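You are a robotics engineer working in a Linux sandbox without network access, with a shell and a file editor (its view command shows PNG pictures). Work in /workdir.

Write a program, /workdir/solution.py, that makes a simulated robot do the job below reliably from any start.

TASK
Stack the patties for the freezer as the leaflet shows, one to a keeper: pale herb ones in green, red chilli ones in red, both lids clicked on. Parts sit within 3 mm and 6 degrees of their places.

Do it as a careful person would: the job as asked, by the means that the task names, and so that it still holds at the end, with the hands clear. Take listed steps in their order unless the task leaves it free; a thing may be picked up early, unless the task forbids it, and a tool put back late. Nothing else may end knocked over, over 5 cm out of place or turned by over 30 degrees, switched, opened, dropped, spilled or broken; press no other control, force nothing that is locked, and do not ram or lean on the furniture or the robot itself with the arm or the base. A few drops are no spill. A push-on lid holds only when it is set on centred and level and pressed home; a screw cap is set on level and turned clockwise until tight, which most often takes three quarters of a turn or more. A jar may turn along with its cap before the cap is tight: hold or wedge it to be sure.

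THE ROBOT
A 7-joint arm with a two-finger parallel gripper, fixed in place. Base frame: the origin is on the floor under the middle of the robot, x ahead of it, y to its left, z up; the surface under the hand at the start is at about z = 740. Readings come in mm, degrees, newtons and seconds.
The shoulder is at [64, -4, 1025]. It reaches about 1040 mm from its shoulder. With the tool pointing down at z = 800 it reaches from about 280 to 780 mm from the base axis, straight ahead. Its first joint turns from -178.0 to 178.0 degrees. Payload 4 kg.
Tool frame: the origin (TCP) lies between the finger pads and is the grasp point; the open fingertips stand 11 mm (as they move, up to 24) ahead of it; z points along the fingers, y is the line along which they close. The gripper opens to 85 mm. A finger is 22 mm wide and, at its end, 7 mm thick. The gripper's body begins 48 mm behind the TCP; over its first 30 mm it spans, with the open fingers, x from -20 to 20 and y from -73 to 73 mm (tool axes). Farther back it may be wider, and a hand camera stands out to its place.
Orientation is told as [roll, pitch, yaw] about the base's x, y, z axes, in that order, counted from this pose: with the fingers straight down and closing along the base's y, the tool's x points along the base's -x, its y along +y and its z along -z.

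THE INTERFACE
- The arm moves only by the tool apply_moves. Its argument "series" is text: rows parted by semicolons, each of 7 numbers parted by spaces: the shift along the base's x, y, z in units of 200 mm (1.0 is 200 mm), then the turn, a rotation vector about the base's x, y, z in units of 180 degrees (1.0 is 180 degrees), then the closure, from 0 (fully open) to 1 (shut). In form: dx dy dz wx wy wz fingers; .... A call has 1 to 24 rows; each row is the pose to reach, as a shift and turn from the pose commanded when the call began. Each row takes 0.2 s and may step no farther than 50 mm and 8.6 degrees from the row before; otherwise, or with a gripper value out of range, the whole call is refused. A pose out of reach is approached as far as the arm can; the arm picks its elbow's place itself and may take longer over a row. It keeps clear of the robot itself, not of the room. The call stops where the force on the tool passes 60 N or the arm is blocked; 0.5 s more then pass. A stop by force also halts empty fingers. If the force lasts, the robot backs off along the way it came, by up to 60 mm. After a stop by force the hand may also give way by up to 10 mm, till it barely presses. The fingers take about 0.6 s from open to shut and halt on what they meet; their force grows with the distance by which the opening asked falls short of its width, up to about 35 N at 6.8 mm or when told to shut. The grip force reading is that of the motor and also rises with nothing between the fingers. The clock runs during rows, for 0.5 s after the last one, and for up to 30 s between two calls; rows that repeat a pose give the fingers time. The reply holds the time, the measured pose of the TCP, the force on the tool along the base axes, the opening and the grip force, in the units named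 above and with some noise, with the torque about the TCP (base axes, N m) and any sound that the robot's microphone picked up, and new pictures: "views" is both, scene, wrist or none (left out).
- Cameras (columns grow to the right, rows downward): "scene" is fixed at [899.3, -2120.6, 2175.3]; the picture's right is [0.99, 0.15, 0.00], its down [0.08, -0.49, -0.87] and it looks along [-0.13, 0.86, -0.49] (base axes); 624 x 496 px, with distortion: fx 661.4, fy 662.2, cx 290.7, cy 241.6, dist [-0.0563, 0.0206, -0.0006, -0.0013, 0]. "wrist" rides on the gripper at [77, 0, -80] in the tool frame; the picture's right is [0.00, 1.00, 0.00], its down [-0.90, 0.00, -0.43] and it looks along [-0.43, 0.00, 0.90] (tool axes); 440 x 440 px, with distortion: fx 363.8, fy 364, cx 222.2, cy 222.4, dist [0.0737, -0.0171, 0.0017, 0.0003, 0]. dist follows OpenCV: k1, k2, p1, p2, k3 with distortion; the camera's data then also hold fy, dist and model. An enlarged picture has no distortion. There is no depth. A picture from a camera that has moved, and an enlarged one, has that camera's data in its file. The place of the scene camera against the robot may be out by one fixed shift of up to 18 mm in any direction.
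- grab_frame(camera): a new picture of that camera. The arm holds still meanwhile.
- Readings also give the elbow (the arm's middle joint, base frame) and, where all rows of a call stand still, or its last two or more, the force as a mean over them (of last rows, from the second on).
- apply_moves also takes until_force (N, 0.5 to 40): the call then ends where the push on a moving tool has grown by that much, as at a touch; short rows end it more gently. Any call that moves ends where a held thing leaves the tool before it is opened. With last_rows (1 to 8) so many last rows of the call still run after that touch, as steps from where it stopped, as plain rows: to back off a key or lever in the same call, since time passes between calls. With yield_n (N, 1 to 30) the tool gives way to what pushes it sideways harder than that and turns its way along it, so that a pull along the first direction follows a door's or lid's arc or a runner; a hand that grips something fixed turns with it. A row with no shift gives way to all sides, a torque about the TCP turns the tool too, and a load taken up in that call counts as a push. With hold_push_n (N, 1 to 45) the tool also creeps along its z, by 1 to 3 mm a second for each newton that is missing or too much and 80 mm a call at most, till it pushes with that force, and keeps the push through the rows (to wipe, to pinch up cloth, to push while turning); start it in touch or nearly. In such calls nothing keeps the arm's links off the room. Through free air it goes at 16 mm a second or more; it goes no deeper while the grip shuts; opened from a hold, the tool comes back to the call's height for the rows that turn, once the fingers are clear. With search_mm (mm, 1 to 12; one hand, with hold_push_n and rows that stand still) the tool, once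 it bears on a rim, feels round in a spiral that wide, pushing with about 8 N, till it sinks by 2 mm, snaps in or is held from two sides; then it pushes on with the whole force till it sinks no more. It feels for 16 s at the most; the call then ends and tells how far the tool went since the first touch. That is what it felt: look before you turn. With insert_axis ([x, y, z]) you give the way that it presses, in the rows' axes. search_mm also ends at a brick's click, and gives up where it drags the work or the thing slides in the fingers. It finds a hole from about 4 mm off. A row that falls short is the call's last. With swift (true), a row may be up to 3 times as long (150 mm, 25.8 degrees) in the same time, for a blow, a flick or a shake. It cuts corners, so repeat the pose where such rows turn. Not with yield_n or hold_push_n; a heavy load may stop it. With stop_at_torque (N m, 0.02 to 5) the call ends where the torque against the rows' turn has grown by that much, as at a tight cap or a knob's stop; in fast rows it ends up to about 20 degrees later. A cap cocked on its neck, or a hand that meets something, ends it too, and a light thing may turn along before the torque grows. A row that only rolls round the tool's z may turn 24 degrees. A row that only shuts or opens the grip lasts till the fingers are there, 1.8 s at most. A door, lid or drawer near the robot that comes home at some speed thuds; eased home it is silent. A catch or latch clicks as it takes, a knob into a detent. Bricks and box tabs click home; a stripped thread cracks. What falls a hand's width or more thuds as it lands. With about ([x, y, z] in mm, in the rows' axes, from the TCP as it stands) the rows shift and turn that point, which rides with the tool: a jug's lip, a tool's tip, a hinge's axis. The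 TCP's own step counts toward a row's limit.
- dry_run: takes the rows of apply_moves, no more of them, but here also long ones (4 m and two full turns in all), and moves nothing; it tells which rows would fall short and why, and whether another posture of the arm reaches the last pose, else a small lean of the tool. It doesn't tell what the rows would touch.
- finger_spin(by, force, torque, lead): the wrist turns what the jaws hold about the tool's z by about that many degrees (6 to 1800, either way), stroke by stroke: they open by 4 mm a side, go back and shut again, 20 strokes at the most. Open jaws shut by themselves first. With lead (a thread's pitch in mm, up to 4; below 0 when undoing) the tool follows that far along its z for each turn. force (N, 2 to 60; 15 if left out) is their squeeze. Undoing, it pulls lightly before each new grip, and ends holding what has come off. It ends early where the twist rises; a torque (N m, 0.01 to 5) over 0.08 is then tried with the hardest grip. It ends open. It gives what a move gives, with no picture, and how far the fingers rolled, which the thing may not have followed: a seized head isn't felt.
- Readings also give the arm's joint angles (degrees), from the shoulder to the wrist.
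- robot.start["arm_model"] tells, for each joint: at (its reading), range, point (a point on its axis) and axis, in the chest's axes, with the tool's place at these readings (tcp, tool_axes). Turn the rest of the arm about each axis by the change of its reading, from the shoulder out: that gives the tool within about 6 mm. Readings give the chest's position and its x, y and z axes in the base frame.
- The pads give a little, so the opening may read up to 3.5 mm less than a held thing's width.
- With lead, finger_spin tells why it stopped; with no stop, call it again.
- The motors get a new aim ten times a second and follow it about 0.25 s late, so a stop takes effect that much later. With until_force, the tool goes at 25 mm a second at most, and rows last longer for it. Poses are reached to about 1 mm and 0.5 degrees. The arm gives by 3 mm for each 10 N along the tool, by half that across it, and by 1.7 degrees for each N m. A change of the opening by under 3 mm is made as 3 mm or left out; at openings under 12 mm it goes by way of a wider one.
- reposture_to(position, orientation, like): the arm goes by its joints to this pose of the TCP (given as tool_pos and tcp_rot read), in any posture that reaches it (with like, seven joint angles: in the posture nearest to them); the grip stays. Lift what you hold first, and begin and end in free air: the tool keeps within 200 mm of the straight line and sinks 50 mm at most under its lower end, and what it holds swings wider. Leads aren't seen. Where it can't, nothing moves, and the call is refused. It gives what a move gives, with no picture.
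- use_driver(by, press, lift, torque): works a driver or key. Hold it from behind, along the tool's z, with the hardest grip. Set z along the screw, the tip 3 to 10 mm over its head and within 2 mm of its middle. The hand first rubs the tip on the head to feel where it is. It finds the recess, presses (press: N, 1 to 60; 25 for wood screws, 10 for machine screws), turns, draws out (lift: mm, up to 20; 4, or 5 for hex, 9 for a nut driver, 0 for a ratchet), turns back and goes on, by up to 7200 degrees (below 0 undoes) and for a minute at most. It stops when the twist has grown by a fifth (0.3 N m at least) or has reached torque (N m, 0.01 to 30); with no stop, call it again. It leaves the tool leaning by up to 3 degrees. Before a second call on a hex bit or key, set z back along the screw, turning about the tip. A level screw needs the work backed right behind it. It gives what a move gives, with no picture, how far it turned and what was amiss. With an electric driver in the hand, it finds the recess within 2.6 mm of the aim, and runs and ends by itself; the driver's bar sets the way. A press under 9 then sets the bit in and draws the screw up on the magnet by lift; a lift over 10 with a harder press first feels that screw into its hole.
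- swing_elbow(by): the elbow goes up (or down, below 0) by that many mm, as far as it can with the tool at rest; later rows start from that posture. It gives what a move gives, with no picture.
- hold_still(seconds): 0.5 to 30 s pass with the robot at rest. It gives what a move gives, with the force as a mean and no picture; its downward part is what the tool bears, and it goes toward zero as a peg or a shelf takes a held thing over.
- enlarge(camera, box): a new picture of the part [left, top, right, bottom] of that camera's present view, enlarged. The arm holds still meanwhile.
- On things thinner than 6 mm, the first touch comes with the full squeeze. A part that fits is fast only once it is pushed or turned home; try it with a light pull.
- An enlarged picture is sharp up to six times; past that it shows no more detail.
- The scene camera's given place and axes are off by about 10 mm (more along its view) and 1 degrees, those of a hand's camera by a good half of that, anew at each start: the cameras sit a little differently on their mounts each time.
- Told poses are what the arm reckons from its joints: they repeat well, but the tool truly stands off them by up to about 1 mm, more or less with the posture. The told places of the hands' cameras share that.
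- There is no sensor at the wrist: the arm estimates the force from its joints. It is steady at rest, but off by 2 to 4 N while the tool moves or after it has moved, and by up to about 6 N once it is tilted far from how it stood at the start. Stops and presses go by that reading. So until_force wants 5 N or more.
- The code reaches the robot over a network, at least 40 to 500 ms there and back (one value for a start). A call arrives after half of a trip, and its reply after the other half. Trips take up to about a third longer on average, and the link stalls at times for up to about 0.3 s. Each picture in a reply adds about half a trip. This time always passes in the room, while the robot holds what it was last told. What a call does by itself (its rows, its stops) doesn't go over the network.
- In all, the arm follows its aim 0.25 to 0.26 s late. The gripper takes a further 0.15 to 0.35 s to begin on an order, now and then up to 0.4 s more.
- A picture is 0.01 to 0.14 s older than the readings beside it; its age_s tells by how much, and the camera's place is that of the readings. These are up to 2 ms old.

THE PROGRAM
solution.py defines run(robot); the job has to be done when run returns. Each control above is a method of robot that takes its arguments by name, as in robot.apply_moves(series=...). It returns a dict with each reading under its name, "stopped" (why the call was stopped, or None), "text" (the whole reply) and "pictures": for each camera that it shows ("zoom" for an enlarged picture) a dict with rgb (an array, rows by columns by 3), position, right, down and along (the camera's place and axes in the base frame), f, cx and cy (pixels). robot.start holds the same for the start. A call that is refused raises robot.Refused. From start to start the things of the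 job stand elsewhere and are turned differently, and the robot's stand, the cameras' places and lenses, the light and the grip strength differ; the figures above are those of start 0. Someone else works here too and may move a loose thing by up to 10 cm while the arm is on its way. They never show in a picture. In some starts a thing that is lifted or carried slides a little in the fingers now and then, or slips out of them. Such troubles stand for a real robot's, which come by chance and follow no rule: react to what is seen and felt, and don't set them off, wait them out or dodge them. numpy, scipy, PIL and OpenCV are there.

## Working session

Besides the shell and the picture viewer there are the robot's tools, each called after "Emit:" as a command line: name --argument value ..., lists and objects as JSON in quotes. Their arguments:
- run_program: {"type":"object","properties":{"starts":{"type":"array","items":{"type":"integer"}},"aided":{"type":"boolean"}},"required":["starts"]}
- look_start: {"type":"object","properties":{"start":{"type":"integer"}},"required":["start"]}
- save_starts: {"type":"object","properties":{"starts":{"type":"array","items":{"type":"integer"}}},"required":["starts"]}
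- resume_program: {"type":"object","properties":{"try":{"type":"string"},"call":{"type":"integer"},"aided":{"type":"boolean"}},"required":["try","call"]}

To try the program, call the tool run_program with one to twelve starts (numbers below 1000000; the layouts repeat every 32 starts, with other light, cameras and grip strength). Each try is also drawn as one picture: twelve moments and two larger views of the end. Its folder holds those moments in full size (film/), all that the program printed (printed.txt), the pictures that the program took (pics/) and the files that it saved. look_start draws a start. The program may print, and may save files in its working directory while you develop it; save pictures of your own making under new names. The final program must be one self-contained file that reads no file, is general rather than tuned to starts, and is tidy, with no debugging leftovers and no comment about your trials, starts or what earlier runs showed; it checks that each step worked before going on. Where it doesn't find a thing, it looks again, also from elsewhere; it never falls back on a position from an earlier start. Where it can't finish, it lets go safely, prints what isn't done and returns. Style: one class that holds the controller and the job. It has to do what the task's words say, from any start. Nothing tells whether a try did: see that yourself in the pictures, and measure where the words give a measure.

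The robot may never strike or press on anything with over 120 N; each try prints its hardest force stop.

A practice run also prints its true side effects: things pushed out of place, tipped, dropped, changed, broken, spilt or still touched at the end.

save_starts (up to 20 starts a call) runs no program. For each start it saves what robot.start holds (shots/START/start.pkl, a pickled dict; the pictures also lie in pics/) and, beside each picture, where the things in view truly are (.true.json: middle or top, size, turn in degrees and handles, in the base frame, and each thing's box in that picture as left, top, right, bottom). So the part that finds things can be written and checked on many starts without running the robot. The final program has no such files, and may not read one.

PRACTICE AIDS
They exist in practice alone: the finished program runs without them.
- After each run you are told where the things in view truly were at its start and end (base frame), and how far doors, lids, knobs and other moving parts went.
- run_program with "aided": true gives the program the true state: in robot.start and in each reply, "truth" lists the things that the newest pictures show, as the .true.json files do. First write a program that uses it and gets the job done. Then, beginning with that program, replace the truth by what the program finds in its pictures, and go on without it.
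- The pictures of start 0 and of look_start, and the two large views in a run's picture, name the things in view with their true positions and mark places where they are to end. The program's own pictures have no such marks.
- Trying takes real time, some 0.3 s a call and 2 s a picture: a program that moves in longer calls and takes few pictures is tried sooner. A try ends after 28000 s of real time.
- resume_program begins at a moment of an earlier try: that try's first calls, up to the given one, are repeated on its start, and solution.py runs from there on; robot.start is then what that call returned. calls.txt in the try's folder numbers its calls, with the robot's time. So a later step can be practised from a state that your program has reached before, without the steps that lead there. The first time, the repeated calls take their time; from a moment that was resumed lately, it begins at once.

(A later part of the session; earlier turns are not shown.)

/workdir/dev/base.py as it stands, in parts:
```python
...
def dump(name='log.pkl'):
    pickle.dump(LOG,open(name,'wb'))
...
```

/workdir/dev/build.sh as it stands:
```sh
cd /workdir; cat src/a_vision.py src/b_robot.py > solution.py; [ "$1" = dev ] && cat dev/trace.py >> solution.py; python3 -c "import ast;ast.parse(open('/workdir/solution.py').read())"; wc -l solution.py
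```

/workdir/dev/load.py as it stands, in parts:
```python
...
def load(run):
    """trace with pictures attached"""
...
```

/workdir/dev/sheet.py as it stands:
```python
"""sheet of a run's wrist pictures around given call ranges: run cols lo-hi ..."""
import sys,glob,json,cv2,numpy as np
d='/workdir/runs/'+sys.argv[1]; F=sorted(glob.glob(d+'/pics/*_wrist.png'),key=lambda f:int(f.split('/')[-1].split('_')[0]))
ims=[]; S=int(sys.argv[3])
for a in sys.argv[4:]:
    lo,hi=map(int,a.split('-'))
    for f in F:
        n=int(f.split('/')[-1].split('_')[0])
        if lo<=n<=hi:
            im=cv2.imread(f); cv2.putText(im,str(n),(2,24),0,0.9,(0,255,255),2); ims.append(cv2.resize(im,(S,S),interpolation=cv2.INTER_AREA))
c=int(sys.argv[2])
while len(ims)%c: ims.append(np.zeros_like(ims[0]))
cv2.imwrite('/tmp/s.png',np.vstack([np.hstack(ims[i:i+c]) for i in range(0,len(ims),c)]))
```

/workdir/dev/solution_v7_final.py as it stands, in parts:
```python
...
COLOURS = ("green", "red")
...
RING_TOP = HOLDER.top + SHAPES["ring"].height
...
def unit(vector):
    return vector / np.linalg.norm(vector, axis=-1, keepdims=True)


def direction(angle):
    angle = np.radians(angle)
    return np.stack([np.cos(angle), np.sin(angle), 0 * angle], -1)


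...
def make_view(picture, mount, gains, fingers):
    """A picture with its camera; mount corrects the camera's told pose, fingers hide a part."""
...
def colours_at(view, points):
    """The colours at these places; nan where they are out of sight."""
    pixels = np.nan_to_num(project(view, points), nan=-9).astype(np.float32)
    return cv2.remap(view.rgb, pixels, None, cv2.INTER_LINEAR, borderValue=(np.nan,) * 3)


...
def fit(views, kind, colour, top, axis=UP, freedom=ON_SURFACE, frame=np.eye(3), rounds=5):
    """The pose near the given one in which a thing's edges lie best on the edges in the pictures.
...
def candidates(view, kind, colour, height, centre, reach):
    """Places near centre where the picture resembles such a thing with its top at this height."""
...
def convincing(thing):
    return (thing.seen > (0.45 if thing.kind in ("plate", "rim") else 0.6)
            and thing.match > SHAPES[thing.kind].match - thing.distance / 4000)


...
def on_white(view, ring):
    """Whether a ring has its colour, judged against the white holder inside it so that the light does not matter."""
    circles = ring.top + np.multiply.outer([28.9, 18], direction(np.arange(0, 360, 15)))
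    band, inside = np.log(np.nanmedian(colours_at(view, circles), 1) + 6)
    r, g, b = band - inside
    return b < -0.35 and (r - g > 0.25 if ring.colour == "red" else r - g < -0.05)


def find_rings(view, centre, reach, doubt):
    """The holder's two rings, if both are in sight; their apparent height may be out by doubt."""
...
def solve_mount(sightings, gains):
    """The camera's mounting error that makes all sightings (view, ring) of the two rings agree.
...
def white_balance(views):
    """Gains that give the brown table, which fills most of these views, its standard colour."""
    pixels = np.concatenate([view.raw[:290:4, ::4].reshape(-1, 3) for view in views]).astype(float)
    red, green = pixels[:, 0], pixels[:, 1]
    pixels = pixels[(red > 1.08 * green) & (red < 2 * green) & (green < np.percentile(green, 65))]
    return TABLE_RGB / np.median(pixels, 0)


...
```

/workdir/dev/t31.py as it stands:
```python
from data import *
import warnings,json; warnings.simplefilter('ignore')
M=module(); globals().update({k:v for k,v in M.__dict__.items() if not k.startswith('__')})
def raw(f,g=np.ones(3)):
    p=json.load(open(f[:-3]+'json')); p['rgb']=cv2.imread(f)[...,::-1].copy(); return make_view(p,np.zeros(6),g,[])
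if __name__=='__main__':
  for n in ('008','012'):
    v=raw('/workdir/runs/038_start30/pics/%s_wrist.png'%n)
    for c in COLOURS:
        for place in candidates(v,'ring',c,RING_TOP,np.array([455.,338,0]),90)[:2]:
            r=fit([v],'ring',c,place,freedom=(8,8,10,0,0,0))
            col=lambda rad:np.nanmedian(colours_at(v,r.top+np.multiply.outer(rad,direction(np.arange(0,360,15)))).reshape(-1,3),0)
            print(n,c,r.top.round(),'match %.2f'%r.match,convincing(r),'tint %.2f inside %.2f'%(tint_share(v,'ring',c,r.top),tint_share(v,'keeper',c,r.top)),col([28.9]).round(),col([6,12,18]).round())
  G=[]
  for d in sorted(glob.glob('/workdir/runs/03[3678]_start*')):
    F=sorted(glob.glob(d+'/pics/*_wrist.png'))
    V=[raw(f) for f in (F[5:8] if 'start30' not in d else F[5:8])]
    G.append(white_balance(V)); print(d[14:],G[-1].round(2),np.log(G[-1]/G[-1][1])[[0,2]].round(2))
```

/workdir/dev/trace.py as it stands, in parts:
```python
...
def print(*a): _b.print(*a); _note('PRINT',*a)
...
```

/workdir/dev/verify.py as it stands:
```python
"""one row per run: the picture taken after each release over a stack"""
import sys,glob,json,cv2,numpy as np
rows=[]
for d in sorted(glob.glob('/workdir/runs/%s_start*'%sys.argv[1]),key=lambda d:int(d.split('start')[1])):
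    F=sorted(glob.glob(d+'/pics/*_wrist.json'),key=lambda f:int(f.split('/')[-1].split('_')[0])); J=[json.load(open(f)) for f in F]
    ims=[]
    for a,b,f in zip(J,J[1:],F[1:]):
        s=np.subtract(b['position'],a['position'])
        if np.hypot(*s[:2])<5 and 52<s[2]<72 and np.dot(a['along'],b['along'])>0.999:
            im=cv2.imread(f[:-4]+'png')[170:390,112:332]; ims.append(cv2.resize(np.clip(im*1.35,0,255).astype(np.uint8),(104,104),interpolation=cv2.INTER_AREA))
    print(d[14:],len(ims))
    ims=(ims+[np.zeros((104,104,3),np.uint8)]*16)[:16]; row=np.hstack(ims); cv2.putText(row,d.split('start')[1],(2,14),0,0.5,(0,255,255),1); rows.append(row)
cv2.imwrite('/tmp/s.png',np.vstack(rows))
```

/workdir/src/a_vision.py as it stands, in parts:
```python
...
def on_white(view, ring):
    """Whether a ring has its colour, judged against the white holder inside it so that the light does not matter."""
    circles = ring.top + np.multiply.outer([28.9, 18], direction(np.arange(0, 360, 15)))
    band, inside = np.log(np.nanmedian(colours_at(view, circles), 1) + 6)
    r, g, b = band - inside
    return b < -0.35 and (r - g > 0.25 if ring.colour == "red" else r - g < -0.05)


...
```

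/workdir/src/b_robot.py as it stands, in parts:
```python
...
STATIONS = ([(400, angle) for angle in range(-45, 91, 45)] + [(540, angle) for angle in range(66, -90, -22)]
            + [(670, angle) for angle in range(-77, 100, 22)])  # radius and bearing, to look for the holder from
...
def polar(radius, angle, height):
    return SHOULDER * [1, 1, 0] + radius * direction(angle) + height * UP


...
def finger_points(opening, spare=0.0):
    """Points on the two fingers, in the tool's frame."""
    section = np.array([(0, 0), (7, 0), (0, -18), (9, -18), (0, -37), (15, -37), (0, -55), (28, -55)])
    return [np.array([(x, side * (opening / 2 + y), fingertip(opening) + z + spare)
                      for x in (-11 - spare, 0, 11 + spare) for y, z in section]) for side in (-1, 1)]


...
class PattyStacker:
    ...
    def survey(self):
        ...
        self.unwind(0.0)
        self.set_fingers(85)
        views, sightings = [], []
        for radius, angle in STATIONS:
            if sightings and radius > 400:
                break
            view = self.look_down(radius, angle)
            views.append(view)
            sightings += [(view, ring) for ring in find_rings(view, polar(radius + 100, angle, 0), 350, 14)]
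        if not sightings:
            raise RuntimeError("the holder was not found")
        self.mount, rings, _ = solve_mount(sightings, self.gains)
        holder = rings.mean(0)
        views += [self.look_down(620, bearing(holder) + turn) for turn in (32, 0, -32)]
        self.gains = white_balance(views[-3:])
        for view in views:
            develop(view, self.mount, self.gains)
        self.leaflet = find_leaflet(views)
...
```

View /tmp/s.png

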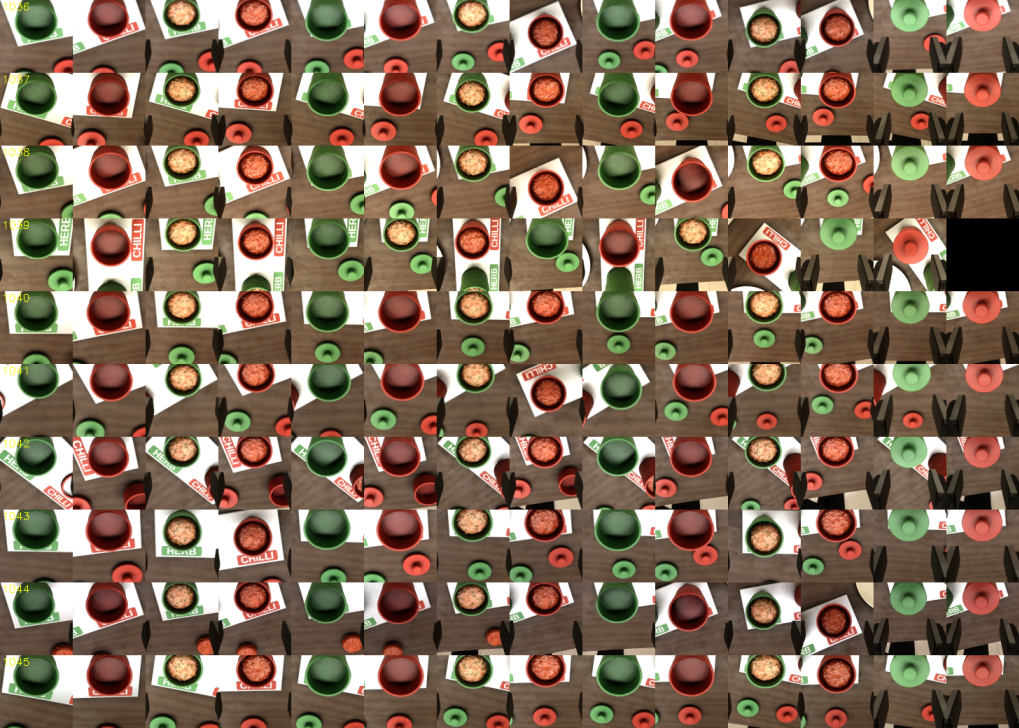

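Emit:
run_program --starts '[1076,1108,1046,1047,1048,1049,1050,1051,1052,1053,1054,1055]'

```text
start 1076: the program ran to its end; ended at 835 s after 466 calls; force stops 0; side effects: none; picture: runs/053_start1076/film.png
truly, at the start (base frame, mm): keeper holder middle [481.0, 344.0, 749.0], turned -39.0 degrees; green keeper middle [265.0, 339.0, 758.0], turned -49.0 degrees; herb patty middle [447.0, 692.0, 749.0], turned 47.0 degrees; green keeper middle [336.0, 274.0, 758.0], turned -68.0 degrees; herb patty middle [491.0, 503.0, 749.0], turned -8.0 degrees; green keeper middle [188.0, 664.0, 758.0], turned 147.0 degrees; herb patty middle [212.0, 426.0, 749.0], turned 124.0 degrees; red keeper middle [487.0, 176.0, 758.0], turned 41.0 degrees; chilli patty middle [392.0, 197.0, 749.0], turned -21.0 degrees; red keeper middle [824.0, 45.0, 758.0], turned -120.0 degrees; red keeper middle [673.0, -46.0, 758.0], turned 168.0 degrees; chilli patty middle [652.0, 175.0, 754.0], turned -16.0 degrees; green lid middle [612.0, 427.0, 752.0], turned -25.0 degrees; red lid middle [604.0, 53.0, 752.0], turned -142.0 degrees; patty plate middle [332.0, 559.0, 747.0], turned 135.0 degrees
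truly, at the end (base frame, mm): keeper holder middle [481.0, 344.0, 749.0], turned -39.0 degrees; green keeper middle [444.0, 384.0, 800.0], turned -61.0 degrees; green keeper middle [444.0, 384.0, 770.0], turned -67.0 degrees; green keeper middle [443.0, 384.0, 830.0], turned 114.0 degrees; red keeper middle [529.0, 315.0, 770.0], turned 52.0 degrees; red keeper middle [530.0, 315.0, 830.0], turned -90.0 degrees; red keeper middle [529.0, 315.0, 800.0], turned -157.0 degrees; green lid middle [443.0, 384.0, 854.0], turned -18.0 degrees; red lid middle [530.0, 315.0, 854.0], turned -114.0 degrees
Both stacks are filled and closed.

start 1108: the program ran to its end; ended at 818 s after 464 calls; force stops 0; side effects: none; picture: runs/053_start1108/film.png
truly, at the start (base frame, mm): keeper holder middle [481.0, 344.0, 749.0], turned -39.0 degrees; green keeper middle [265.0, 339.0, 758.0], turned -49.0 degrees; herb patty middle [447.0, 692.0, 749.0], turned 47.0 degrees; green keeper middle [336.0, 274.0, 758.0], turned -68.0 degrees; herb patty middle [491.0, 503.0, 749.0], turned -8.0 degrees; green keeper middle [188.0, 664.0, 758.0], turned 147.0 degrees; herb patty middle [212.0, 426.0, 749.0], turned 124.0 degrees; red keeper middle [487.0, 176.0, 758.0], turned 41.0 degrees; chilli patty middle [392.0, 197.0, 749.0], turned -21.0 degrees; red keeper middle [824.0, 45.0, 758.0], turned -120.0 degrees; chilli patty middle [875.0, 218.0, 749.0], turned 146.0 degrees; red keeper middle [673.0, -46.0, 758.0], turned 168.0 degrees; chilli patty middle [652.0, 175.0, 754.0], turned -16.0 degrees; green lid middle [612.0, 427.0, 752.0], turned -25.0 degrees; red lid middle [604.0, 53.0, 752.0], turned -142.0 degrees; patty plate middle [332.0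, 559.0, 747.0], turned 135.0 degrees
truly, at the end (base frame, mm): keeper holder middle [481.0, 344.0, 749.0], turned -39.0 degrees; green keeper middle [444.0, 385.0, 800.0], turned -62.0 degrees; green keeper middle [444.0, 385.0, 770.0], turned -69.0 degrees; green keeper middle [443.0, 385.0, 830.0], turned 113.0 degrees; red keeper middle [529.0, 316.0, 770.0], turned 54.0 degrees; red keeper middle [530.0, 317.0, 830.0], turned -90.0 degrees; red keeper middle [529.0, 316.0, 800.0], turned -154.0 degrees; green lid middle [443.0, 385.0, 854.0], turned -18.0 degrees; red lid middle [530.0, 317.0, 854.0], turned -114.0 degrees
Both stacks are filled and closed.

start 1046: the program ran to its end; ended at 757 s after 411 calls; force stops 0; side effects: none; picture: runs/053_start1046/film.png
truly, at the start (base frame, mm): keeper holder middle [574.0, 280.0, 749.0], turned -60.0 degrees; green keeper middle [324.0, 284.0, 758.0], turned 145.0 degrees; herb patty middle [192.0, 514.0, 749.0], turned 30.0 degrees; green keeper middle [247.0, 355.0, 758.0], turned -163.0 degrees; herb patty middle [370.0, 447.0, 754.0], turned -126.0 degrees; green keeper middle [102.0, 441.0, 758.0], turned 158.0 degrees; herb patty middle [235.0, 225.0, 749.0], turned -90.0 degrees; red keeper middle [403.0, 95.0, 758.0], turned 32.0 degrees; chilli patty middle [846.0, -45.0, 749.0], turned -153.0 degrees; red keeper middle [633.0, -43.0, 758.0], turned 46.0 degrees; chilli patty middle [857.0, 224.0, 749.0], turned -1.0 degrees; red keeper middle [715.0, -127.0, 758.0], turned -37.0 degrees; chilli patty middle [709.0, 137.0, 754.0], turned -77.0 degrees; green lid middle [419.0, 208.0, 752.0], turned 74.0 degrees; red lid middle [524.0, 76.0, 752.0], turned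 127.0 degrees
truly, at the end (base frame, mm): keeper holder middle [574.0, 280.0, 749.0], turned -60.0 degrees; green keeper middle [553.0, 332.0, 770.0], turned 131.0 degrees; green keeper middle [553.0, 332.0, 800.0], turned 170.0 degrees; green keeper middle [552.0, 333.0, 830.0], turned 108.0 degrees; red keeper middle [608.0, 236.0, 770.0], turned 39.0 degrees; red keeper middle [609.0, 236.0, 800.0], turned 75.0 degrees; red keeper middle [608.0, 237.0, 830.0], turned -2.0 degrees; green lid middle [552.0, 333.0, 854.0], turned 78.0 degrees; red lid middle [608.0, 237.0, 854.0], turned 142.0 degrees
Both stacks are filled and closed.

start 1047: the program ran to its end; ended at 878 s after 440 calls; force stops 0; side effects: none; picture: runs/053_start1047/film.png
truly, at the start (base frame, mm): keeper holder middle [536.0, 379.0, 749.0], turned -46.0 degrees; green keeper middle [349.0, 325.0, 758.0], turned 28.0 degrees; herb patty middle [338.0, 699.0, 749.0], turned 126.0 degrees; green keeper middle [288.0, 418.0, 758.0], turned 0.0 degrees; herb patty middle [269.0, 616.0, 749.0], turned -98.0 degrees; green keeper middle [197.0, 490.0, 758.0], turned -104.0 degrees; herb patty middle [449.0, 531.0, 754.0], turned 171.0 degrees; red keeper middle [546.0, 134.0, 758.0], turned 123.0 degrees; chilli patty middle [875.0, -17.0, 749.0], turned -21.0 degrees; red keeper middle [626.0, 82.0, 758.0], turned 118.0 degrees; chilli patty middle [731.0, 46.0, 749.0], turned -8.0 degrees; red keeper middle [717.0, -59.0, 758.0], turned -132.0 degrees; chilli patty middle [667.0, 441.0, 749.0], turned 52.0 degrees; green lid middle [407.0, 254.0, 752.0], turned -25.0 degrees; red lid middle [470.0, 187.0, 752.0], turned 137.0 degrees; patty plate middle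 [403.0, 559.0, 747.0], turned 135.0 degrees
truly, at the end (base frame, mm): keeper holder middle [536.0, 379.0, 749.0], turned -46.0 degrees; green keeper middle [503.0, 425.0, 770.0], turned 24.0 degrees; green keeper middle [503.0, 425.0, 800.0], turned -16.0 degrees; green keeper middle [503.0, 425.0, 830.0], turned -135.0 degrees; red keeper middle [579.0, 345.0, 770.0], turned 139.0 degrees; red keeper middle [579.0, 345.0, 800.0], turned 142.0 degrees; red keeper middle [578.0, 345.0, 830.0], turned -91.0 degrees; green lid middle [503.0, 425.0, 854.0], turned -18.0 degrees; red lid middle [578.0, 345.0, 854.0], turned 146.0 degrees
Both stacks are filled and closed.

start 1048: the program ran to its end; ended at 820 s after 438 calls; force stops 0; side effects: none; picture: runs/053_start1048/film.png
truly, at the start (base frame, mm): keeper holder middle [491.0, 312.0, 749.0], turned 37.0 degrees; green keeper middle [299.0, 305.0, 758.0], turned 136.0 degrees; herb patty middle [225.0, 416.0, 749.0], turned -43.0 degrees; green keeper middle [199.0, 323.0, 758.0], turned -143.0 degrees; herb patty middle [458.0, 495.0, 749.0], turned 106.0 degrees; green keeper middle [99.0, 545.0, 758.0], turned -132.0 degrees; herb patty middle [520.0, 571.0, 749.0], turned 140.0 degrees; red keeper middle [568.0, -81.0, 758.0], turned -49.0 degrees; chilli patty middle [493.0, 94.0, 749.0], turned 129.0 degrees; red keeper middle [564.0, 35.0, 758.0], turned 127.0 degrees; chilli patty middle [739.0, 89.0, 754.0], turned 139.0 degrees; red keeper middle [729.0, -155.0, 758.0], turned -150.0 degrees; chilli patty middle [625.0, 251.0, 749.0], turned 131.0 degrees; green lid middle [352.0, 211.0, 752.0], turned 31.0 degrees; red lid middle [536.0, 174.0, 752.0],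 turned 151.0 degrees; patty plate middle [711.0, 113.0, 747.0], turned 142.0 degrees
truly, at the end (base frame, mm): keeper holder middle [491.0, 312.0, 749.0], turned 37.0 degrees; green keeper middle [442.0, 285.0, 770.0], turned 115.0 degrees; green keeper middle [443.0, 285.0, 800.0], turned -174.0 degrees; green keeper middle [442.0, 285.0, 830.0], turned 180.0 degrees; red keeper middle [531.0, 352.0, 800.0], turned -54.0 degrees; red keeper middle [530.0, 352.0, 770.0], turned 109.0 degrees; red keeper middle [531.0, 352.0, 830.0], turned -153.0 degrees; green lid middle [442.0, 285.0, 854.0], turned 66.0 degrees; red lid middle [531.0, 352.0, 854.0], turned 117.0 degrees
Both stacks are filled and closed.

start 1049: the program ran to its end; ended at 987 s after 481 calls; force stops 0; side effects: none; picture: runs/053_start1049/film.png
truly, at the start (base frame, mm): keeper holder middle [498.0, -71.0, 749.0], turned -84.0 degrees; green keeper middle [336.0, 135.0, 758.0], turned 100.0 degrees; herb patty middle [382.0, 7.0, 749.0], turned 13.0 degrees; green keeper middle [366.0, 380.0, 758.0], turned 151.0 degrees; herb patty middle [641.0, 158.0, 749.0], turned 92.0 degrees; green keeper middle [381.0, 252.0, 758.0], turned 86.0 degrees; herb patty middle [650.0, 303.0, 749.0], turned -13.0 degrees; red keeper middle [318.0, -166.0, 758.0], turned -81.0 degrees; chilli patty middle [446.0, -447.0, 749.0], turned 64.0 degrees; red keeper middle [320.0, -285.0, 758.0], turned -42.0 degrees; red keeper middle [354.0, -424.0, 758.0], turned -84.0 degrees; chilli patty middle [614.0, -456.0, 749.0], turned 4.0 degrees; green lid middle [314.0, -75.0, 752.0], turned 104.0 degrees; red lid middle [618.0, 58.0, 752.0], turned 106.0 degrees; patty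 plate middle [530.0, 210.0, 747.0], turned 90.0 degrees
truly, at the end (base frame, mm): keeper holder middle [519.0, -12.0, 749.0], turned -83.0 degrees; green keeper middle [520.0, 44.0, 770.0], turned 80.0 degrees; green keeper middle [520.0, 45.0, 830.0], turned 106.0 degrees; green keeper middle [520.0, 45.0, 800.0], turned 59.0 degrees; red keeper middle [533.0, -65.0, 770.0], turned -61.0 degrees; red keeper middle [532.0, -65.0, 800.0], turned -1.0 degrees; red keeper middle [532.0, -65.0, 830.0], turned -37.0 degrees; green lid middle [520.0, 45.0, 854.0], turned 127.0 degrees; red lid middle [532.0, -65.0, 854.0], turned 92.0 degrees
Both stacks are filled and closed.

start 1050: the program ran to its end; ended at 777 s after 440 calls; force stops 0; side effects: none; picture: runs/053_start1050/film.png
truly, at the start (base frame, mm): keeper holder middle [524.0, 311.0, 749.0], turned -47.0 degrees; green keeper middle [314.0, 367.0, 758.0], turned 51.0 degrees; herb patty middle [568.0, 464.0, 749.0], turned 56.0 degrees; green keeper middle [148.0, 533.0, 758.0], turned -52.0 degrees; herb patty middle [653.0, 391.0, 749.0], turned -69.0 degrees; green keeper middle [241.0, 437.0, 758.0], turned 19.0 degrees; herb patty middle [223.0, 602.0, 749.0], turned 140.0 degrees; red keeper middle [724.0, -70.0, 758.0], turned 2.0 degrees; chilli patty middle [782.0, 153.0, 754.0], turned -123.0 degrees; red keeper middle [591.0, 41.0, 758.0], turned 155.0 degrees; chilli patty middle [910.0, 220.0, 749.0], turned -139.0 degrees; red keeper middle [886.0, 51.0, 758.0], turned 164.0 degrees; chilli patty middle [721.0, 307.0, 749.0], turned -154.0 degrees; green lid middle [428.0, 232.0, 752.0], turned 173.0 degrees; red lid middle [492.0, 154.0, 752.0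], turned 52.0 degrees; patty plate middle [368.0, 523.0, 747.0], turned 135.0 degrees
truly, at the end (base frame, mm): keeper holder middle [524.0, 311.0, 749.0], turned -47.0 degrees; green keeper middle [493.0, 357.0, 770.0], turned 34.0 degrees; green keeper middle [492.0, 356.0, 830.0], turned -93.0 degrees; green keeper middle [492.0, 356.0, 800.0], turned -12.0 degrees; red keeper middle [568.0, 276.0, 800.0], turned 37.0 degrees; red keeper middle [568.0, 276.0, 770.0], turned 179.0 degrees; red keeper middle [568.0, 277.0, 830.0], turned -169.0 degrees; green lid middle [492.0, 356.0, 854.0], turned -129.0 degrees; red lid middle [568.0, 277.0, 854.0], turned 60.0 degrees
Both stacks are filled and closed.

start 1051: the program ran to its end; ended at 95 s after 25 calls; force stops 0; side effects: none; picture: runs/053_start1051/film.png
truly, at the start (base frame, mm): keeper holder middle [512.0, 243.0, 749.0], turned -41.0 degrees; green keeper middle [332.0, 262.0, 758.0], turned 135.0 degrees; herb patty middle [333.0, 467.0, 754.0], turned 160.0 degrees; green keeper middle [241.0, 305.0, 758.0], turned 129.0 degrees; herb patty middle [231.0, 564.0, 749.0], turned 12.0 degrees; green keeper middle [175.0, 397.0, 758.0], turned 143.0 degrees; herb patty middle [421.0, 438.0, 754.0], turned 131.0 degrees; red keeper middle [547.0, 378.0, 758.0], turned 45.0 degrees; chilli patty middle [609.0, 84.0, 749.0], turned -63.0 degrees; red keeper middle [773.0, -131.0, 758.0], turned -112.0 degrees; chilli patty middle [569.0, 12.0, 749.0], turned 60.0 degrees; red keeper middle [646.0, -62.0, 758.0], turned -146.0 degrees; chilli patty middle [661.0, 261.0, 749.0], turned 14.0 degrees; green lid middle [398.0, 139.0, 752.0], turned -31.0 degrees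; red lid middle [460.0, 59.0, 752.0], turned -125.0 degrees; patty plate middle [375.0, 451.0, 747.0], turned 132.0 degrees
truly, at the end (base frame, mm): keeper holder middle [512.0, 243.0, 749.0], turned -41.0 degrees; green keeper middle [332.0, 262.0, 758.0], turned 135.0 degrees; herb patty middle [333.0, 467.0, 754.0], turned 160.0 degrees; green keeper middle [241.0, 305.0, 758.0], turned 129.0 degrees; herb patty middle [231.0, 564.0, 749.0], turned 12.0 degrees; green keeper middle [175.0, 397.0, 758.0], turned 143.0 degrees; herb patty middle [421.0, 438.0, 754.0], turned 131.0 degrees; red keeper middle [547.0, 378.0, 758.0], turned 45.0 degrees; chilli patty middle [609.0, 84.0, 749.0], turned -63.0 degrees; red keeper middle [773.0, -131.0, 758.0], turned -112.0 degrees; chilli patty middle [569.0, 12.0, 749.0], turned 60.0 degrees; red keeper middle [646.0, -62.0, 758.0], turned -146.0 degrees; chilli patty middle [661.0, 261.0, 749.0], turned 14.0 degrees; green lid middle [398.0, 139.0, 752.0], turned -31.0 degrees; red lid middle [460.0, 59.0, 752.0], turned -125.0 degrees
Stopped: the pictures of the holder do not agree. Not stacked: green keeper, herb patty, green keeper, herb patty, green keeper, herb patty, green lid, red keeper, chilli patty, red keeper, chilli patty, red keeper, chilli patty, red lid.

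start 1052: the program ran to its end; ended at 812 s after 429 calls; force stops 0; side effects: none; picture: runs/053_start1052/film.png
truly, at the start (base frame, mm): keeper holder middle [607.0, -124.0, 749.0], turned 86.0 degrees; green keeper middle [526.0, 308.0, 758.0], turned -7.0 degrees; herb patty middle [344.0, 50.0, 749.0], turned 121.0 degrees; green keeper middle [340.0, 188.0, 758.0], turned 30.0 degrees; herb patty middle [665.0, 197.0, 749.0], turned 21.0 degrees; green keeper middle [373.0, 285.0, 758.0], turned -4.0 degrees; herb patty middle [565.0, 145.0, 754.0], turned -130.0 degrees; red keeper middle [491.0, -248.0, 758.0], turned 83.0 degrees; chilli patty middle [408.0, -575.0, 749.0], turned -56.0 degrees; red keeper middle [319.0, -382.0, 758.0], turned 110.0 degrees; chilli patty middle [573.0, -549.0, 749.0], turned 92.0 degrees; red keeper middle [352.0, -483.0, 758.0], turned 16.0 degrees; chilli patty middle [450.0, -139.0, 749.0], turned 23.0 degrees; green lid middle [359.0, -142.0, 752.0], turned 117.0 degrees; red lid middle [387.0, -250.0, 752.0], turned -124.0 degrees; patty plate middle [530.0, -410.0, 747.0], turned 90.0 degrees
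truly, at the end (base frame, mm): keeper holder middle [607.0, -124.0, 749.0], turned 86.0 degrees; green keeper middle [597.0, -179.0, 800.0], turned -57.0 degrees; green keeper middle [596.0, -179.0, 770.0], turned -23.0 degrees; green keeper middle [596.0, -179.0, 830.0], turned -71.0 degrees; red keeper middle [603.0, -69.0, 770.0], turned 106.0 degrees; red keeper middle [603.0, -70.0, 800.0], turned 159.0 degrees; red keeper middle [603.0, -70.0, 830.0], turned 72.0 degrees; green lid middle [596.0, -179.0, 854.0], turned 124.0 degrees; red lid middle [603.0, -70.0, 854.0], turned -93.0 degrees; patty plate middle [530.0, 110.0, 747.0], turned 90.0 degrees
Both stacks are filled and closed.

start 1053: the program ran to its end; ended at 774 s after 399 calls; force stops 0; side effects: none; picture: runs/053_start1053/film.png
truly, at the start (base frame, mm): keeper holder middle [490.0, 278.0, 749.0], turned -45.0 degrees; green keeper middle [207.0, 297.0, 758.0], turned 31.0 degrees; herb patty middle [300.0, 353.0, 749.0], turned -66.0 degrees; green keeper middle [204.0, 628.0, 758.0], turned 109.0 degrees; herb patty middle [523.0, 420.0, 749.0], turned -121.0 degrees; green keeper middle [324.0, 235.0, 758.0], turned 23.0 degrees; herb patty middle [106.0, 438.0, 749.0], turned 120.0 degrees; red keeper middle [825.0, -24.0, 758.0], turned 38.0 degrees; chilli patty middle [586.0, -100.0, 749.0], turned 122.0 degrees; red keeper middle [530.0, -40.0, 758.0], turned 125.0 degrees; chilli patty middle [718.0, -124.0, 749.0], turned -117.0 degrees; red keeper middle [634.0, -15.0, 758.0], turned 136.0 degrees; chilli patty middle [555.0, 57.0, 749.0], turned -98.0 degrees; green lid middle [613.0, 319.0, 752.0], turned 175.0 degrees; red lid middle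 [462.0, 106.0, 752.0], turned 44.0 degrees; patty plate middle [700.0, 120.0, 747.0], turned 135.0 degrees
truly, at the end (base frame, mm): keeper holder middle [490.0, 278.0, 749.0], turned -45.0 degrees; green keeper middle [456.0, 322.0, 800.0], turned 6.0 degrees; green keeper middle [456.0, 322.0, 830.0], turned 72.0 degrees; green keeper middle [456.0, 322.0, 770.0], turned 22.0 degrees; red keeper middle [533.0, 244.0, 830.0], turned 65.0 degrees; red keeper middle [534.0, 244.0, 800.0], turned 155.0 degrees; red keeper middle [534.0, 244.0, 770.0], turned 165.0 degrees; green lid middle [456.0, 322.0, 854.0], turned -176.0 degrees; red lid middle [533.0, 244.0, 854.0], turned 55.0 degrees
Both stacks are filled and closed.

start 1054: the program ran to its end; ended at 811 s after 423 calls; force stops 0; side effects: none; picture: runs/053_start1054/film.png
truly, at the start (base frame, mm): keeper holder middle [455.0, 338.0, 749.0], turned -29.0 degrees; green keeper middle [251.0, 363.0, 758.0], turned 133.0 degrees; herb patty middle [408.0, 664.0, 749.0], turned 46.0 degrees; green keeper middle [191.0, 422.0, 758.0], turned 130.0 degrees; herb patty middle [342.0, 515.0, 754.0], turned -134.0 degrees; green keeper middle [151.0, 523.0, 758.0], turned -19.0 degrees; herb patty middle [228.0, 661.0, 749.0], turned -117.0 degrees; red keeper middle [543.0, 139.0, 758.0], turned 145.0 degrees; chilli patty middle [620.0, 424.0, 749.0], turned 111.0 degrees; red keeper middle [794.0, 56.0, 758.0], turned -107.0 degrees; chilli patty middle [562.0, 29.0, 749.0], turned -79.0 degrees; red keeper middle [703.0, -37.0, 758.0], turned -115.0 degrees; chilli patty middle [479.0, 74.0, 749.0], turned 127.0 degrees; green lid middle [562.0, 486.0, 752.0],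 turned -45.0 degrees; red lid middle [406.0, 179.0, 752.0], turned -45.0 degrees; patty plate middle [700.0, 191.0, 747.0], turned 135.0 degrees
truly, at the end (base frame, mm): keeper holder middle [455.0, 338.0, 749.0], turned -29.0 degrees; green keeper middle [411.0, 372.0, 770.0], turned 102.0 degrees; green keeper middle [412.0, 372.0, 800.0], turned 104.0 degrees; green keeper middle [412.0, 371.0, 830.0], turned -54.0 degrees; red keeper middle [507.0, 318.0, 770.0], turned 169.0 degrees; red keeper middle [507.0, 318.0, 800.0], turned -76.0 degrees; red keeper middle [508.0, 318.0, 830.0], turned -76.0 degrees; green lid middle [412.0, 371.0, 854.0], turned -9.0 degrees; red lid middle [508.0, 318.0, 854.0], turned -37.0 degrees
Both stacks are filled and closed.

start 1055: the program ran to its end; ended at 776 s after 443 calls; force stops 0; side effects: none; picture: runs/053_start1055/film.png
truly, at the start (base frame, mm): keeper holder middle [473.0, -143.0, 749.0], turned -89.0 degrees; green keeper middle [359.0, 8.0, 758.0], turned -66.0 degrees; herb patty middle [671.0, 190.0, 749.0], turned -67.0 degrees; green keeper middle [344.0, 111.0, 758.0], turned 70.0 degrees; herb patty middle [501.0, 308.0, 749.0], turned 143.0 degrees; green keeper middle [408.0, 301.0, 758.0], turned 60.0 degrees; herb patty middle [536.0, 74.0, 754.0], turned 54.0 degrees; red keeper middle [370.0, -300.0, 758.0], turned 90.0 degrees; red keeper middle [372.0, -381.0, 758.0], turned 90.0 degrees; chilli patty middle [626.0, -67.0, 749.0], turned -174.0 degrees; red keeper middle [333.0, -501.0, 758.0], turned 155.0 degrees; chilli patty middle [647.0, -253.0, 749.0], turned -95.0 degrees; green lid middle [366.0, -98.0, 752.0], turned 1.0 degrees; red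 lid middle [352.0, -196.0, 752.0], turned 102.0 degrees; patty plate middle [530.0, -410.0, 747.0], turned 90.0 degrees; leaflet middle [806.0, -106.0, 873.0], turned -89.0 degrees
truly, at the end (base frame, mm): keeper holder middle [473.0, -143.0, 749.0], turned -89.0 degrees; green keeper middle [480.0, -88.0, 770.0], turned -97.0 degrees; green keeper middle [480.0, -88.0, 800.0], turned 39.0 degrees; green keeper middle [479.0, -87.0, 830.0], turned 6.0 degrees; red keeper middle [482.0, -198.0, 770.0], turned 110.0 degrees; red keeper middle [483.0, -198.0, 800.0], turned 117.0 degrees; red keeper middle [482.0, -198.0, 830.0], turned -168.0 degrees; green lid middle [479.0, -87.0, 854.0], turned 24.0 degrees; red lid middle [482.0, -198.0, 854.0], turned 111.0 degrees
Both stacks are filled and closed.
```

```bash
cd /workdir/dev && python3 sheet.py 053_start1051 7 200 1-40; cat > t56.py <<'E'
"""why rings are or are not accepted in a run's first pictures"""
from t31 import *
d='/workdir/runs/'+sys.argv[1]; H=np.array([float(sys.argv[2]),float(sys.argv[3]),RING_TOP])
F=sorted(glob.glob(d+'/pics/*_wrist.png'))[1:13]
g=white_balance([raw(f) for f in F[4:7]]); print(g.round(2))
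for n,f in enumerate(F):
    v=raw(f,g if n>3 else np.ones(3)); s=''
    for c in COLOURS:
        fits=[fit([v],'ring',c,p,freedom=(8,8,10,0,0,0)) for h in RING_TOP+np.array([-14,0,14]) for p in candidates(v,'ring',c,h,H,100)[:4]]
        fits=[r for r in fits if convincing(r)]
        for r in sorted(fits,key=lambda r:-on_white(v,r)-r.match)[:1]:
            band,inside=np.log(np.nanmedian(colours_at(v,r.top+np.multiply.outer([28.9,18],direction(np.arange(0,360,15)))),1)+6); q=band-inside
            s+=' | %s %s m%.2f b%.2f r-g%.2f %s'%(c,r.top.round().astype(int),r.match,q[2],q[0]-q[1],on_white(v,r))
    print(f[-13:-10],len(find_rings(v,H,180,14)),s)
E
OMP_NUM_THREADS=1 python3 t56.py 053_start1051 512 243
```

```text
[1.31 1.41 1.52]
005 0 Traceback (most recent call last):
  File "/workdir/dev/t56.py", line 11, in <module>
    for r in sorted(fits,key=lambda r:-on_white(v,r)-r.match)[:1]:
             ~~~~~~^^^^^^^^^^^^^^^^^^^^^^^^^^^^^^^^^^^^^^^^^^
  File "/workdir/dev/t56.py", line 11, in <lambda>
    for r in sorted(fits,key=lambda r:-on_white(v,r)-r.match)[:1]:
                                      ^^^^^^^^^^^^^^
TypeError: The numpy boolean negative, the `-` operator, is not supported, use the `~` operator or the logical_not function instead.
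```

View /tmp/s.png

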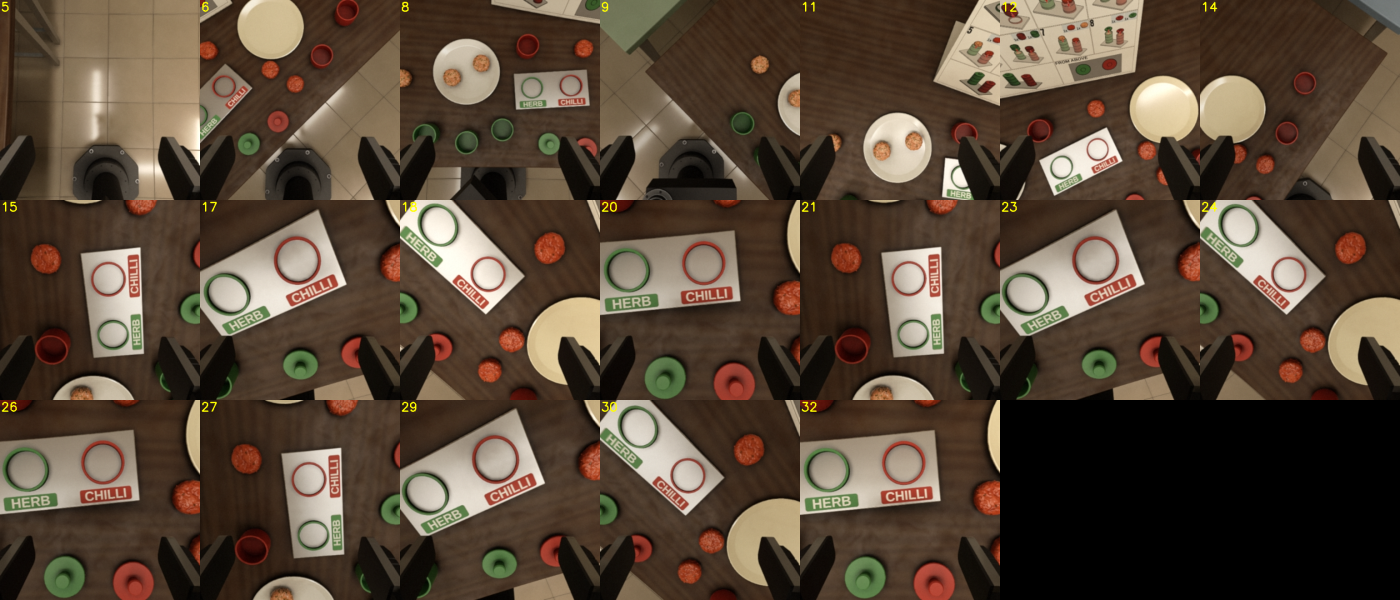

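```bash
cd /workdir/dev && sed -i 's/key=lambda r:-on_white(v,r)-r.match/key=lambda r:-float(on_white(v,r))-r.match/' t56.py && cat > t57.py <<'E'
from t31 import *
d='/workdir/runs/053_start1051'
F=sorted(glob.glob(d+'/pics/*_wrist.png'))[1:]
S=[]
for f,(radius,angle) in zip(F[:4],STATIONS):
    v=raw(f); R=find_rings(v,polar(radius+100,angle,0),350,14); S+=[(v,r) for r in R]
    for r in R:
        band,inside=np.log(np.nanmedian(colours_at(v,r.top+np.multiply.outer([28.9,18],direction(np.arange(0,360,15)))),1)+6)
        print(f[-13:-10],r.colour,r.top.round(),'match %.2f seen %.2f'%(r.match,r.seen),np.exp(band).round(),np.exp(inside).round())
m,rings,mis=solve_mount(S,np.ones(3)); print(m.round(1),rings.round(),mis)
E
OMP_NUM_THREADS=1 python3 t57.py; OMP_NUM_THREADS=1 python3 t56.py 053_start1051 512 243
```

```text
008 green [474. 287. 749.] match 1.00 seen 1.00 [ 88. 104.  70.] [167. 156. 140.]
008 red [557. 213. 750.] match 1.00 seen 1.00 [128.  62.  50.] [165. 152. 136.]
[ 0.  -0.  -2.4  0.   0.  -0. ] [[473. 287. 758.]
 [555. 214. 758.]] 0.016343062425338464
[1.31 1.41 1.52]
005 0 
006 2  | green [561 218 753] m1.00 b-0.77 r-g0.66 False | red [562 219 747] m1.00 b-0.89 r-g0.70 True
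008 2  | green [473 287 751] m1.00 b-0.69 r-g-0.24 True | red [556 213 750] m1.00 b-1.00 r-g0.65 True
009 0 
011 0  | green [471 282 744] m0.66 b-1.40 r-g-0.28 True | red [471 283 745] m0.66 b-1.38 r-g-0.28 False
012 2  | green [473 291 751] m1.00 b-0.95 r-g-0.19 True | red [556 217 752] m1.00 b-0.92 r-g0.42 True
014 0 
015 2  | green [479 286 758] m0.92 b-0.80 r-g-0.30 True | red [560 213 753] m1.00 b-1.27 r-g0.74 True
017 2  | green [475 288 758] m0.96 b-0.93 r-g-0.30 True | red [557 214 757] m1.00 b-1.33 r-g0.82 True
018 2  | green [473 285 760] m0.96 b-0.93 r-g-0.29 True | red [554 212 755] m1.00 b-1.26 r-g0.69 True
020 2  | green [473 287 758] m0.97 b-0.64 r-g-0.42 True | red [556 214 757] m0.93 b-1.13 r-g0.88 True
021 2  | green [478 286 758] m0.93 b-0.78 r-g-0.29 True | red [560 213 755] m1.00 b-1.27 r-g0.74 True
```

```bash
cd /workdir/dev && cat > t58.py <<'E'
"""replay the first survey pictures of all tries with the fingers hidden, as the program sees them"""
from t31 import *
def real(f,g=np.ones(3),w=85.0):
    p=json.load(open(f[:-3]+'json')); p['rgb']=cv2.imread(f)[...,::-1].copy()
    C=np.array([p[k] for k in('right','down','along')]).T; T=np.array([[0,1,0],unit(np.array([-.9,0,-.43])),unit(np.array([-.43,0,.9]))]).T
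    A=Rotation.from_matrix(C@T.T); P=p['position']-A.apply([77,0,-80])
    return make_view(p,np.zeros(6),g,[P+A.apply(x) for x in finger_points(w,1)])
def colours(v,r):
    return np.log(np.nanmedian(colours_at(v,r.top+np.multiply.outer([28.9,18],direction(np.arange(0,360,15)))),1)+6)
if __name__=='__main__':
    by={}
    for d in sorted(glob.glob('/workdir/runs/0[3-5]*_start*')):
        F=sorted(glob.glob(d+'/pics/*_wrist.png'))
        if len(F)>15: by[d.split('start')[-1]]=F
    part=int(sys.argv[1]); out=[]
    for s,F in list(by.items())[part::2]:
        for n,(f,(radius,angle)) in enumerate(zip(F[1:5],STATIONS)):
            v=real(f); R=find_rings(v,polar(radius+100,angle,0),350,14)
            out.append((s,n,[(r.top,r.match,r.seen,r.score,colours(v,r)) for r in R]))
    pickle.dump(out,open('/tmp/t58_%d.pkl'%part,'wb'))
E
cat > t59.py <<'E'
import pickle,numpy as np
out=sum((pickle.load(open('/tmp/t58_%d.pkl'%k,'rb')) for k in(0,1)),[]); S={}
for s,n,R in out: S.setdefault(s,[]); S[s]+=[(n,R)] if R else []
print(len(S),'starts; none found:',[s for s in S if not S[s]]); good=[]
for s,L in S.items():
    bad=len(L)>1 and np.ptp([np.r_[R[0][0][:2],R[1][0][:2]] for n,R in L],axis=0).max()>20
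    for n,R in L:
        if bad or min(R[0][1],R[1][1])<0.8: print(s,n,bad,[(r[0].round().tolist(),round(r[1],2),round(r[2],2),round(r[3],2),np.exp(r[4][1]).round().tolist()) for r in R])
        else: good+=R
I=np.array([r[4][1] for r in good]); print('inside ptp',np.percentile(np.ptp(I,axis=1),[50,90,100]).round(2),'r-g',np.percentile(I[:,0]-I[:,1],[0,50,100]).round(2),'score',np.percentile([r[3] for r in good],[0,10,50]).round(2))
E
(OMP_NUM_THREADS=1 timeout 570 python3 t58.py 0 & OMP_NUM_THREADS=1 timeout 570 python3 t58.py 1; wait); python3 t59.py | sed 's/np.float[0-9]*//g; s/\.0\b//g'
```

```text
96 starts; none found: ['79']
1051 1 True [([661, 267, 761], (0.75), (0.65), (0.34), [165, 70, 37]), ([561, 218, 748], (1), (1), (0.67), [142, 127, 108])]
1051 2 True [([474, 287, 749], (1), (1), (0.79), [167, 156, 140]), ([557, 213, 750], (1), (1), (0.72), [165, 152, 136])]
inside ptp [0.15 0.26 0.36] r-g [-0.04  0.06  0.18] score [0.4  0.59 0.7 ]
```

```bash
cd /workdir && python3 - <<'E'
def rep(a,b):
    global s
    assert s.count(a)==1,a
    s=s.replace(a,b)
p='src/a_vision.py'; s=open(p).read()
rep('''    """Whether a ring has its colour, judged against the white holder inside it so that the light does not matter."""''',
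    '''    """Whether the white holder shows inside a ring, and the ring has its colour when judged against that white."""''')
rep('''    return b < -0.35 and (r - g > 0.25''','''    return np.ptp(inside) < 0.6 and b < -0.35 and (r - g > 0.25''')
open(p,'w').write(s)
p='src/b_robot.py'; s=open(p).read()
rep('''            sightings += [(view, ring) for ring in find_rings(view, polar(radius + 100, angle, 0), 350, 14)]
''','''            pair = [(view, ring) for ring in find_rings(view, polar(radius + 100, angle, 0), 350, 14)]
            sightings = max(sightings, pair, key=lambda seen: sum(ring.score for _, ring in seen))
''')
open(p,'w').write(s)
E
sh dev/build.sh && awk 'length>120' solution.py; cp solution.py dev/solution_v8_final.py; cp src/a_vision.py dev/a_vision_v8.py; cp src/b_robot.py dev/b_robot_v8.py; cd dev; (OMP_NUM_THREADS=1 timeout 570 python3 t58.py 0 & OMP_NUM_THREADS=1 timeout 570 python3 t58.py 1; wait); python3 t59.py | sed 's/np.float[0-9]*//g; s/\.0\b//g'; python3 verify.py 053 | awk '{printf "%s ",$2}'; python3 -c "
import cv2; i=cv2.imread('/tmp/s.png')[:,:1456]; cv2.imwrite('/tmp/s.png',cv2.resize(i,None,fx=.6,fy=.6,interpolation=cv2.INTER_AREA))"
```

```text
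1282 solution.py
96 starts; none found: ['79']
inside ptp [0.15 0.26 0.36] r-g [-0.04  0.06  0.18] score [0.4  0.59 0.7 ]
14 14 14 14 14 0 14 14 14 14 14 14 
```

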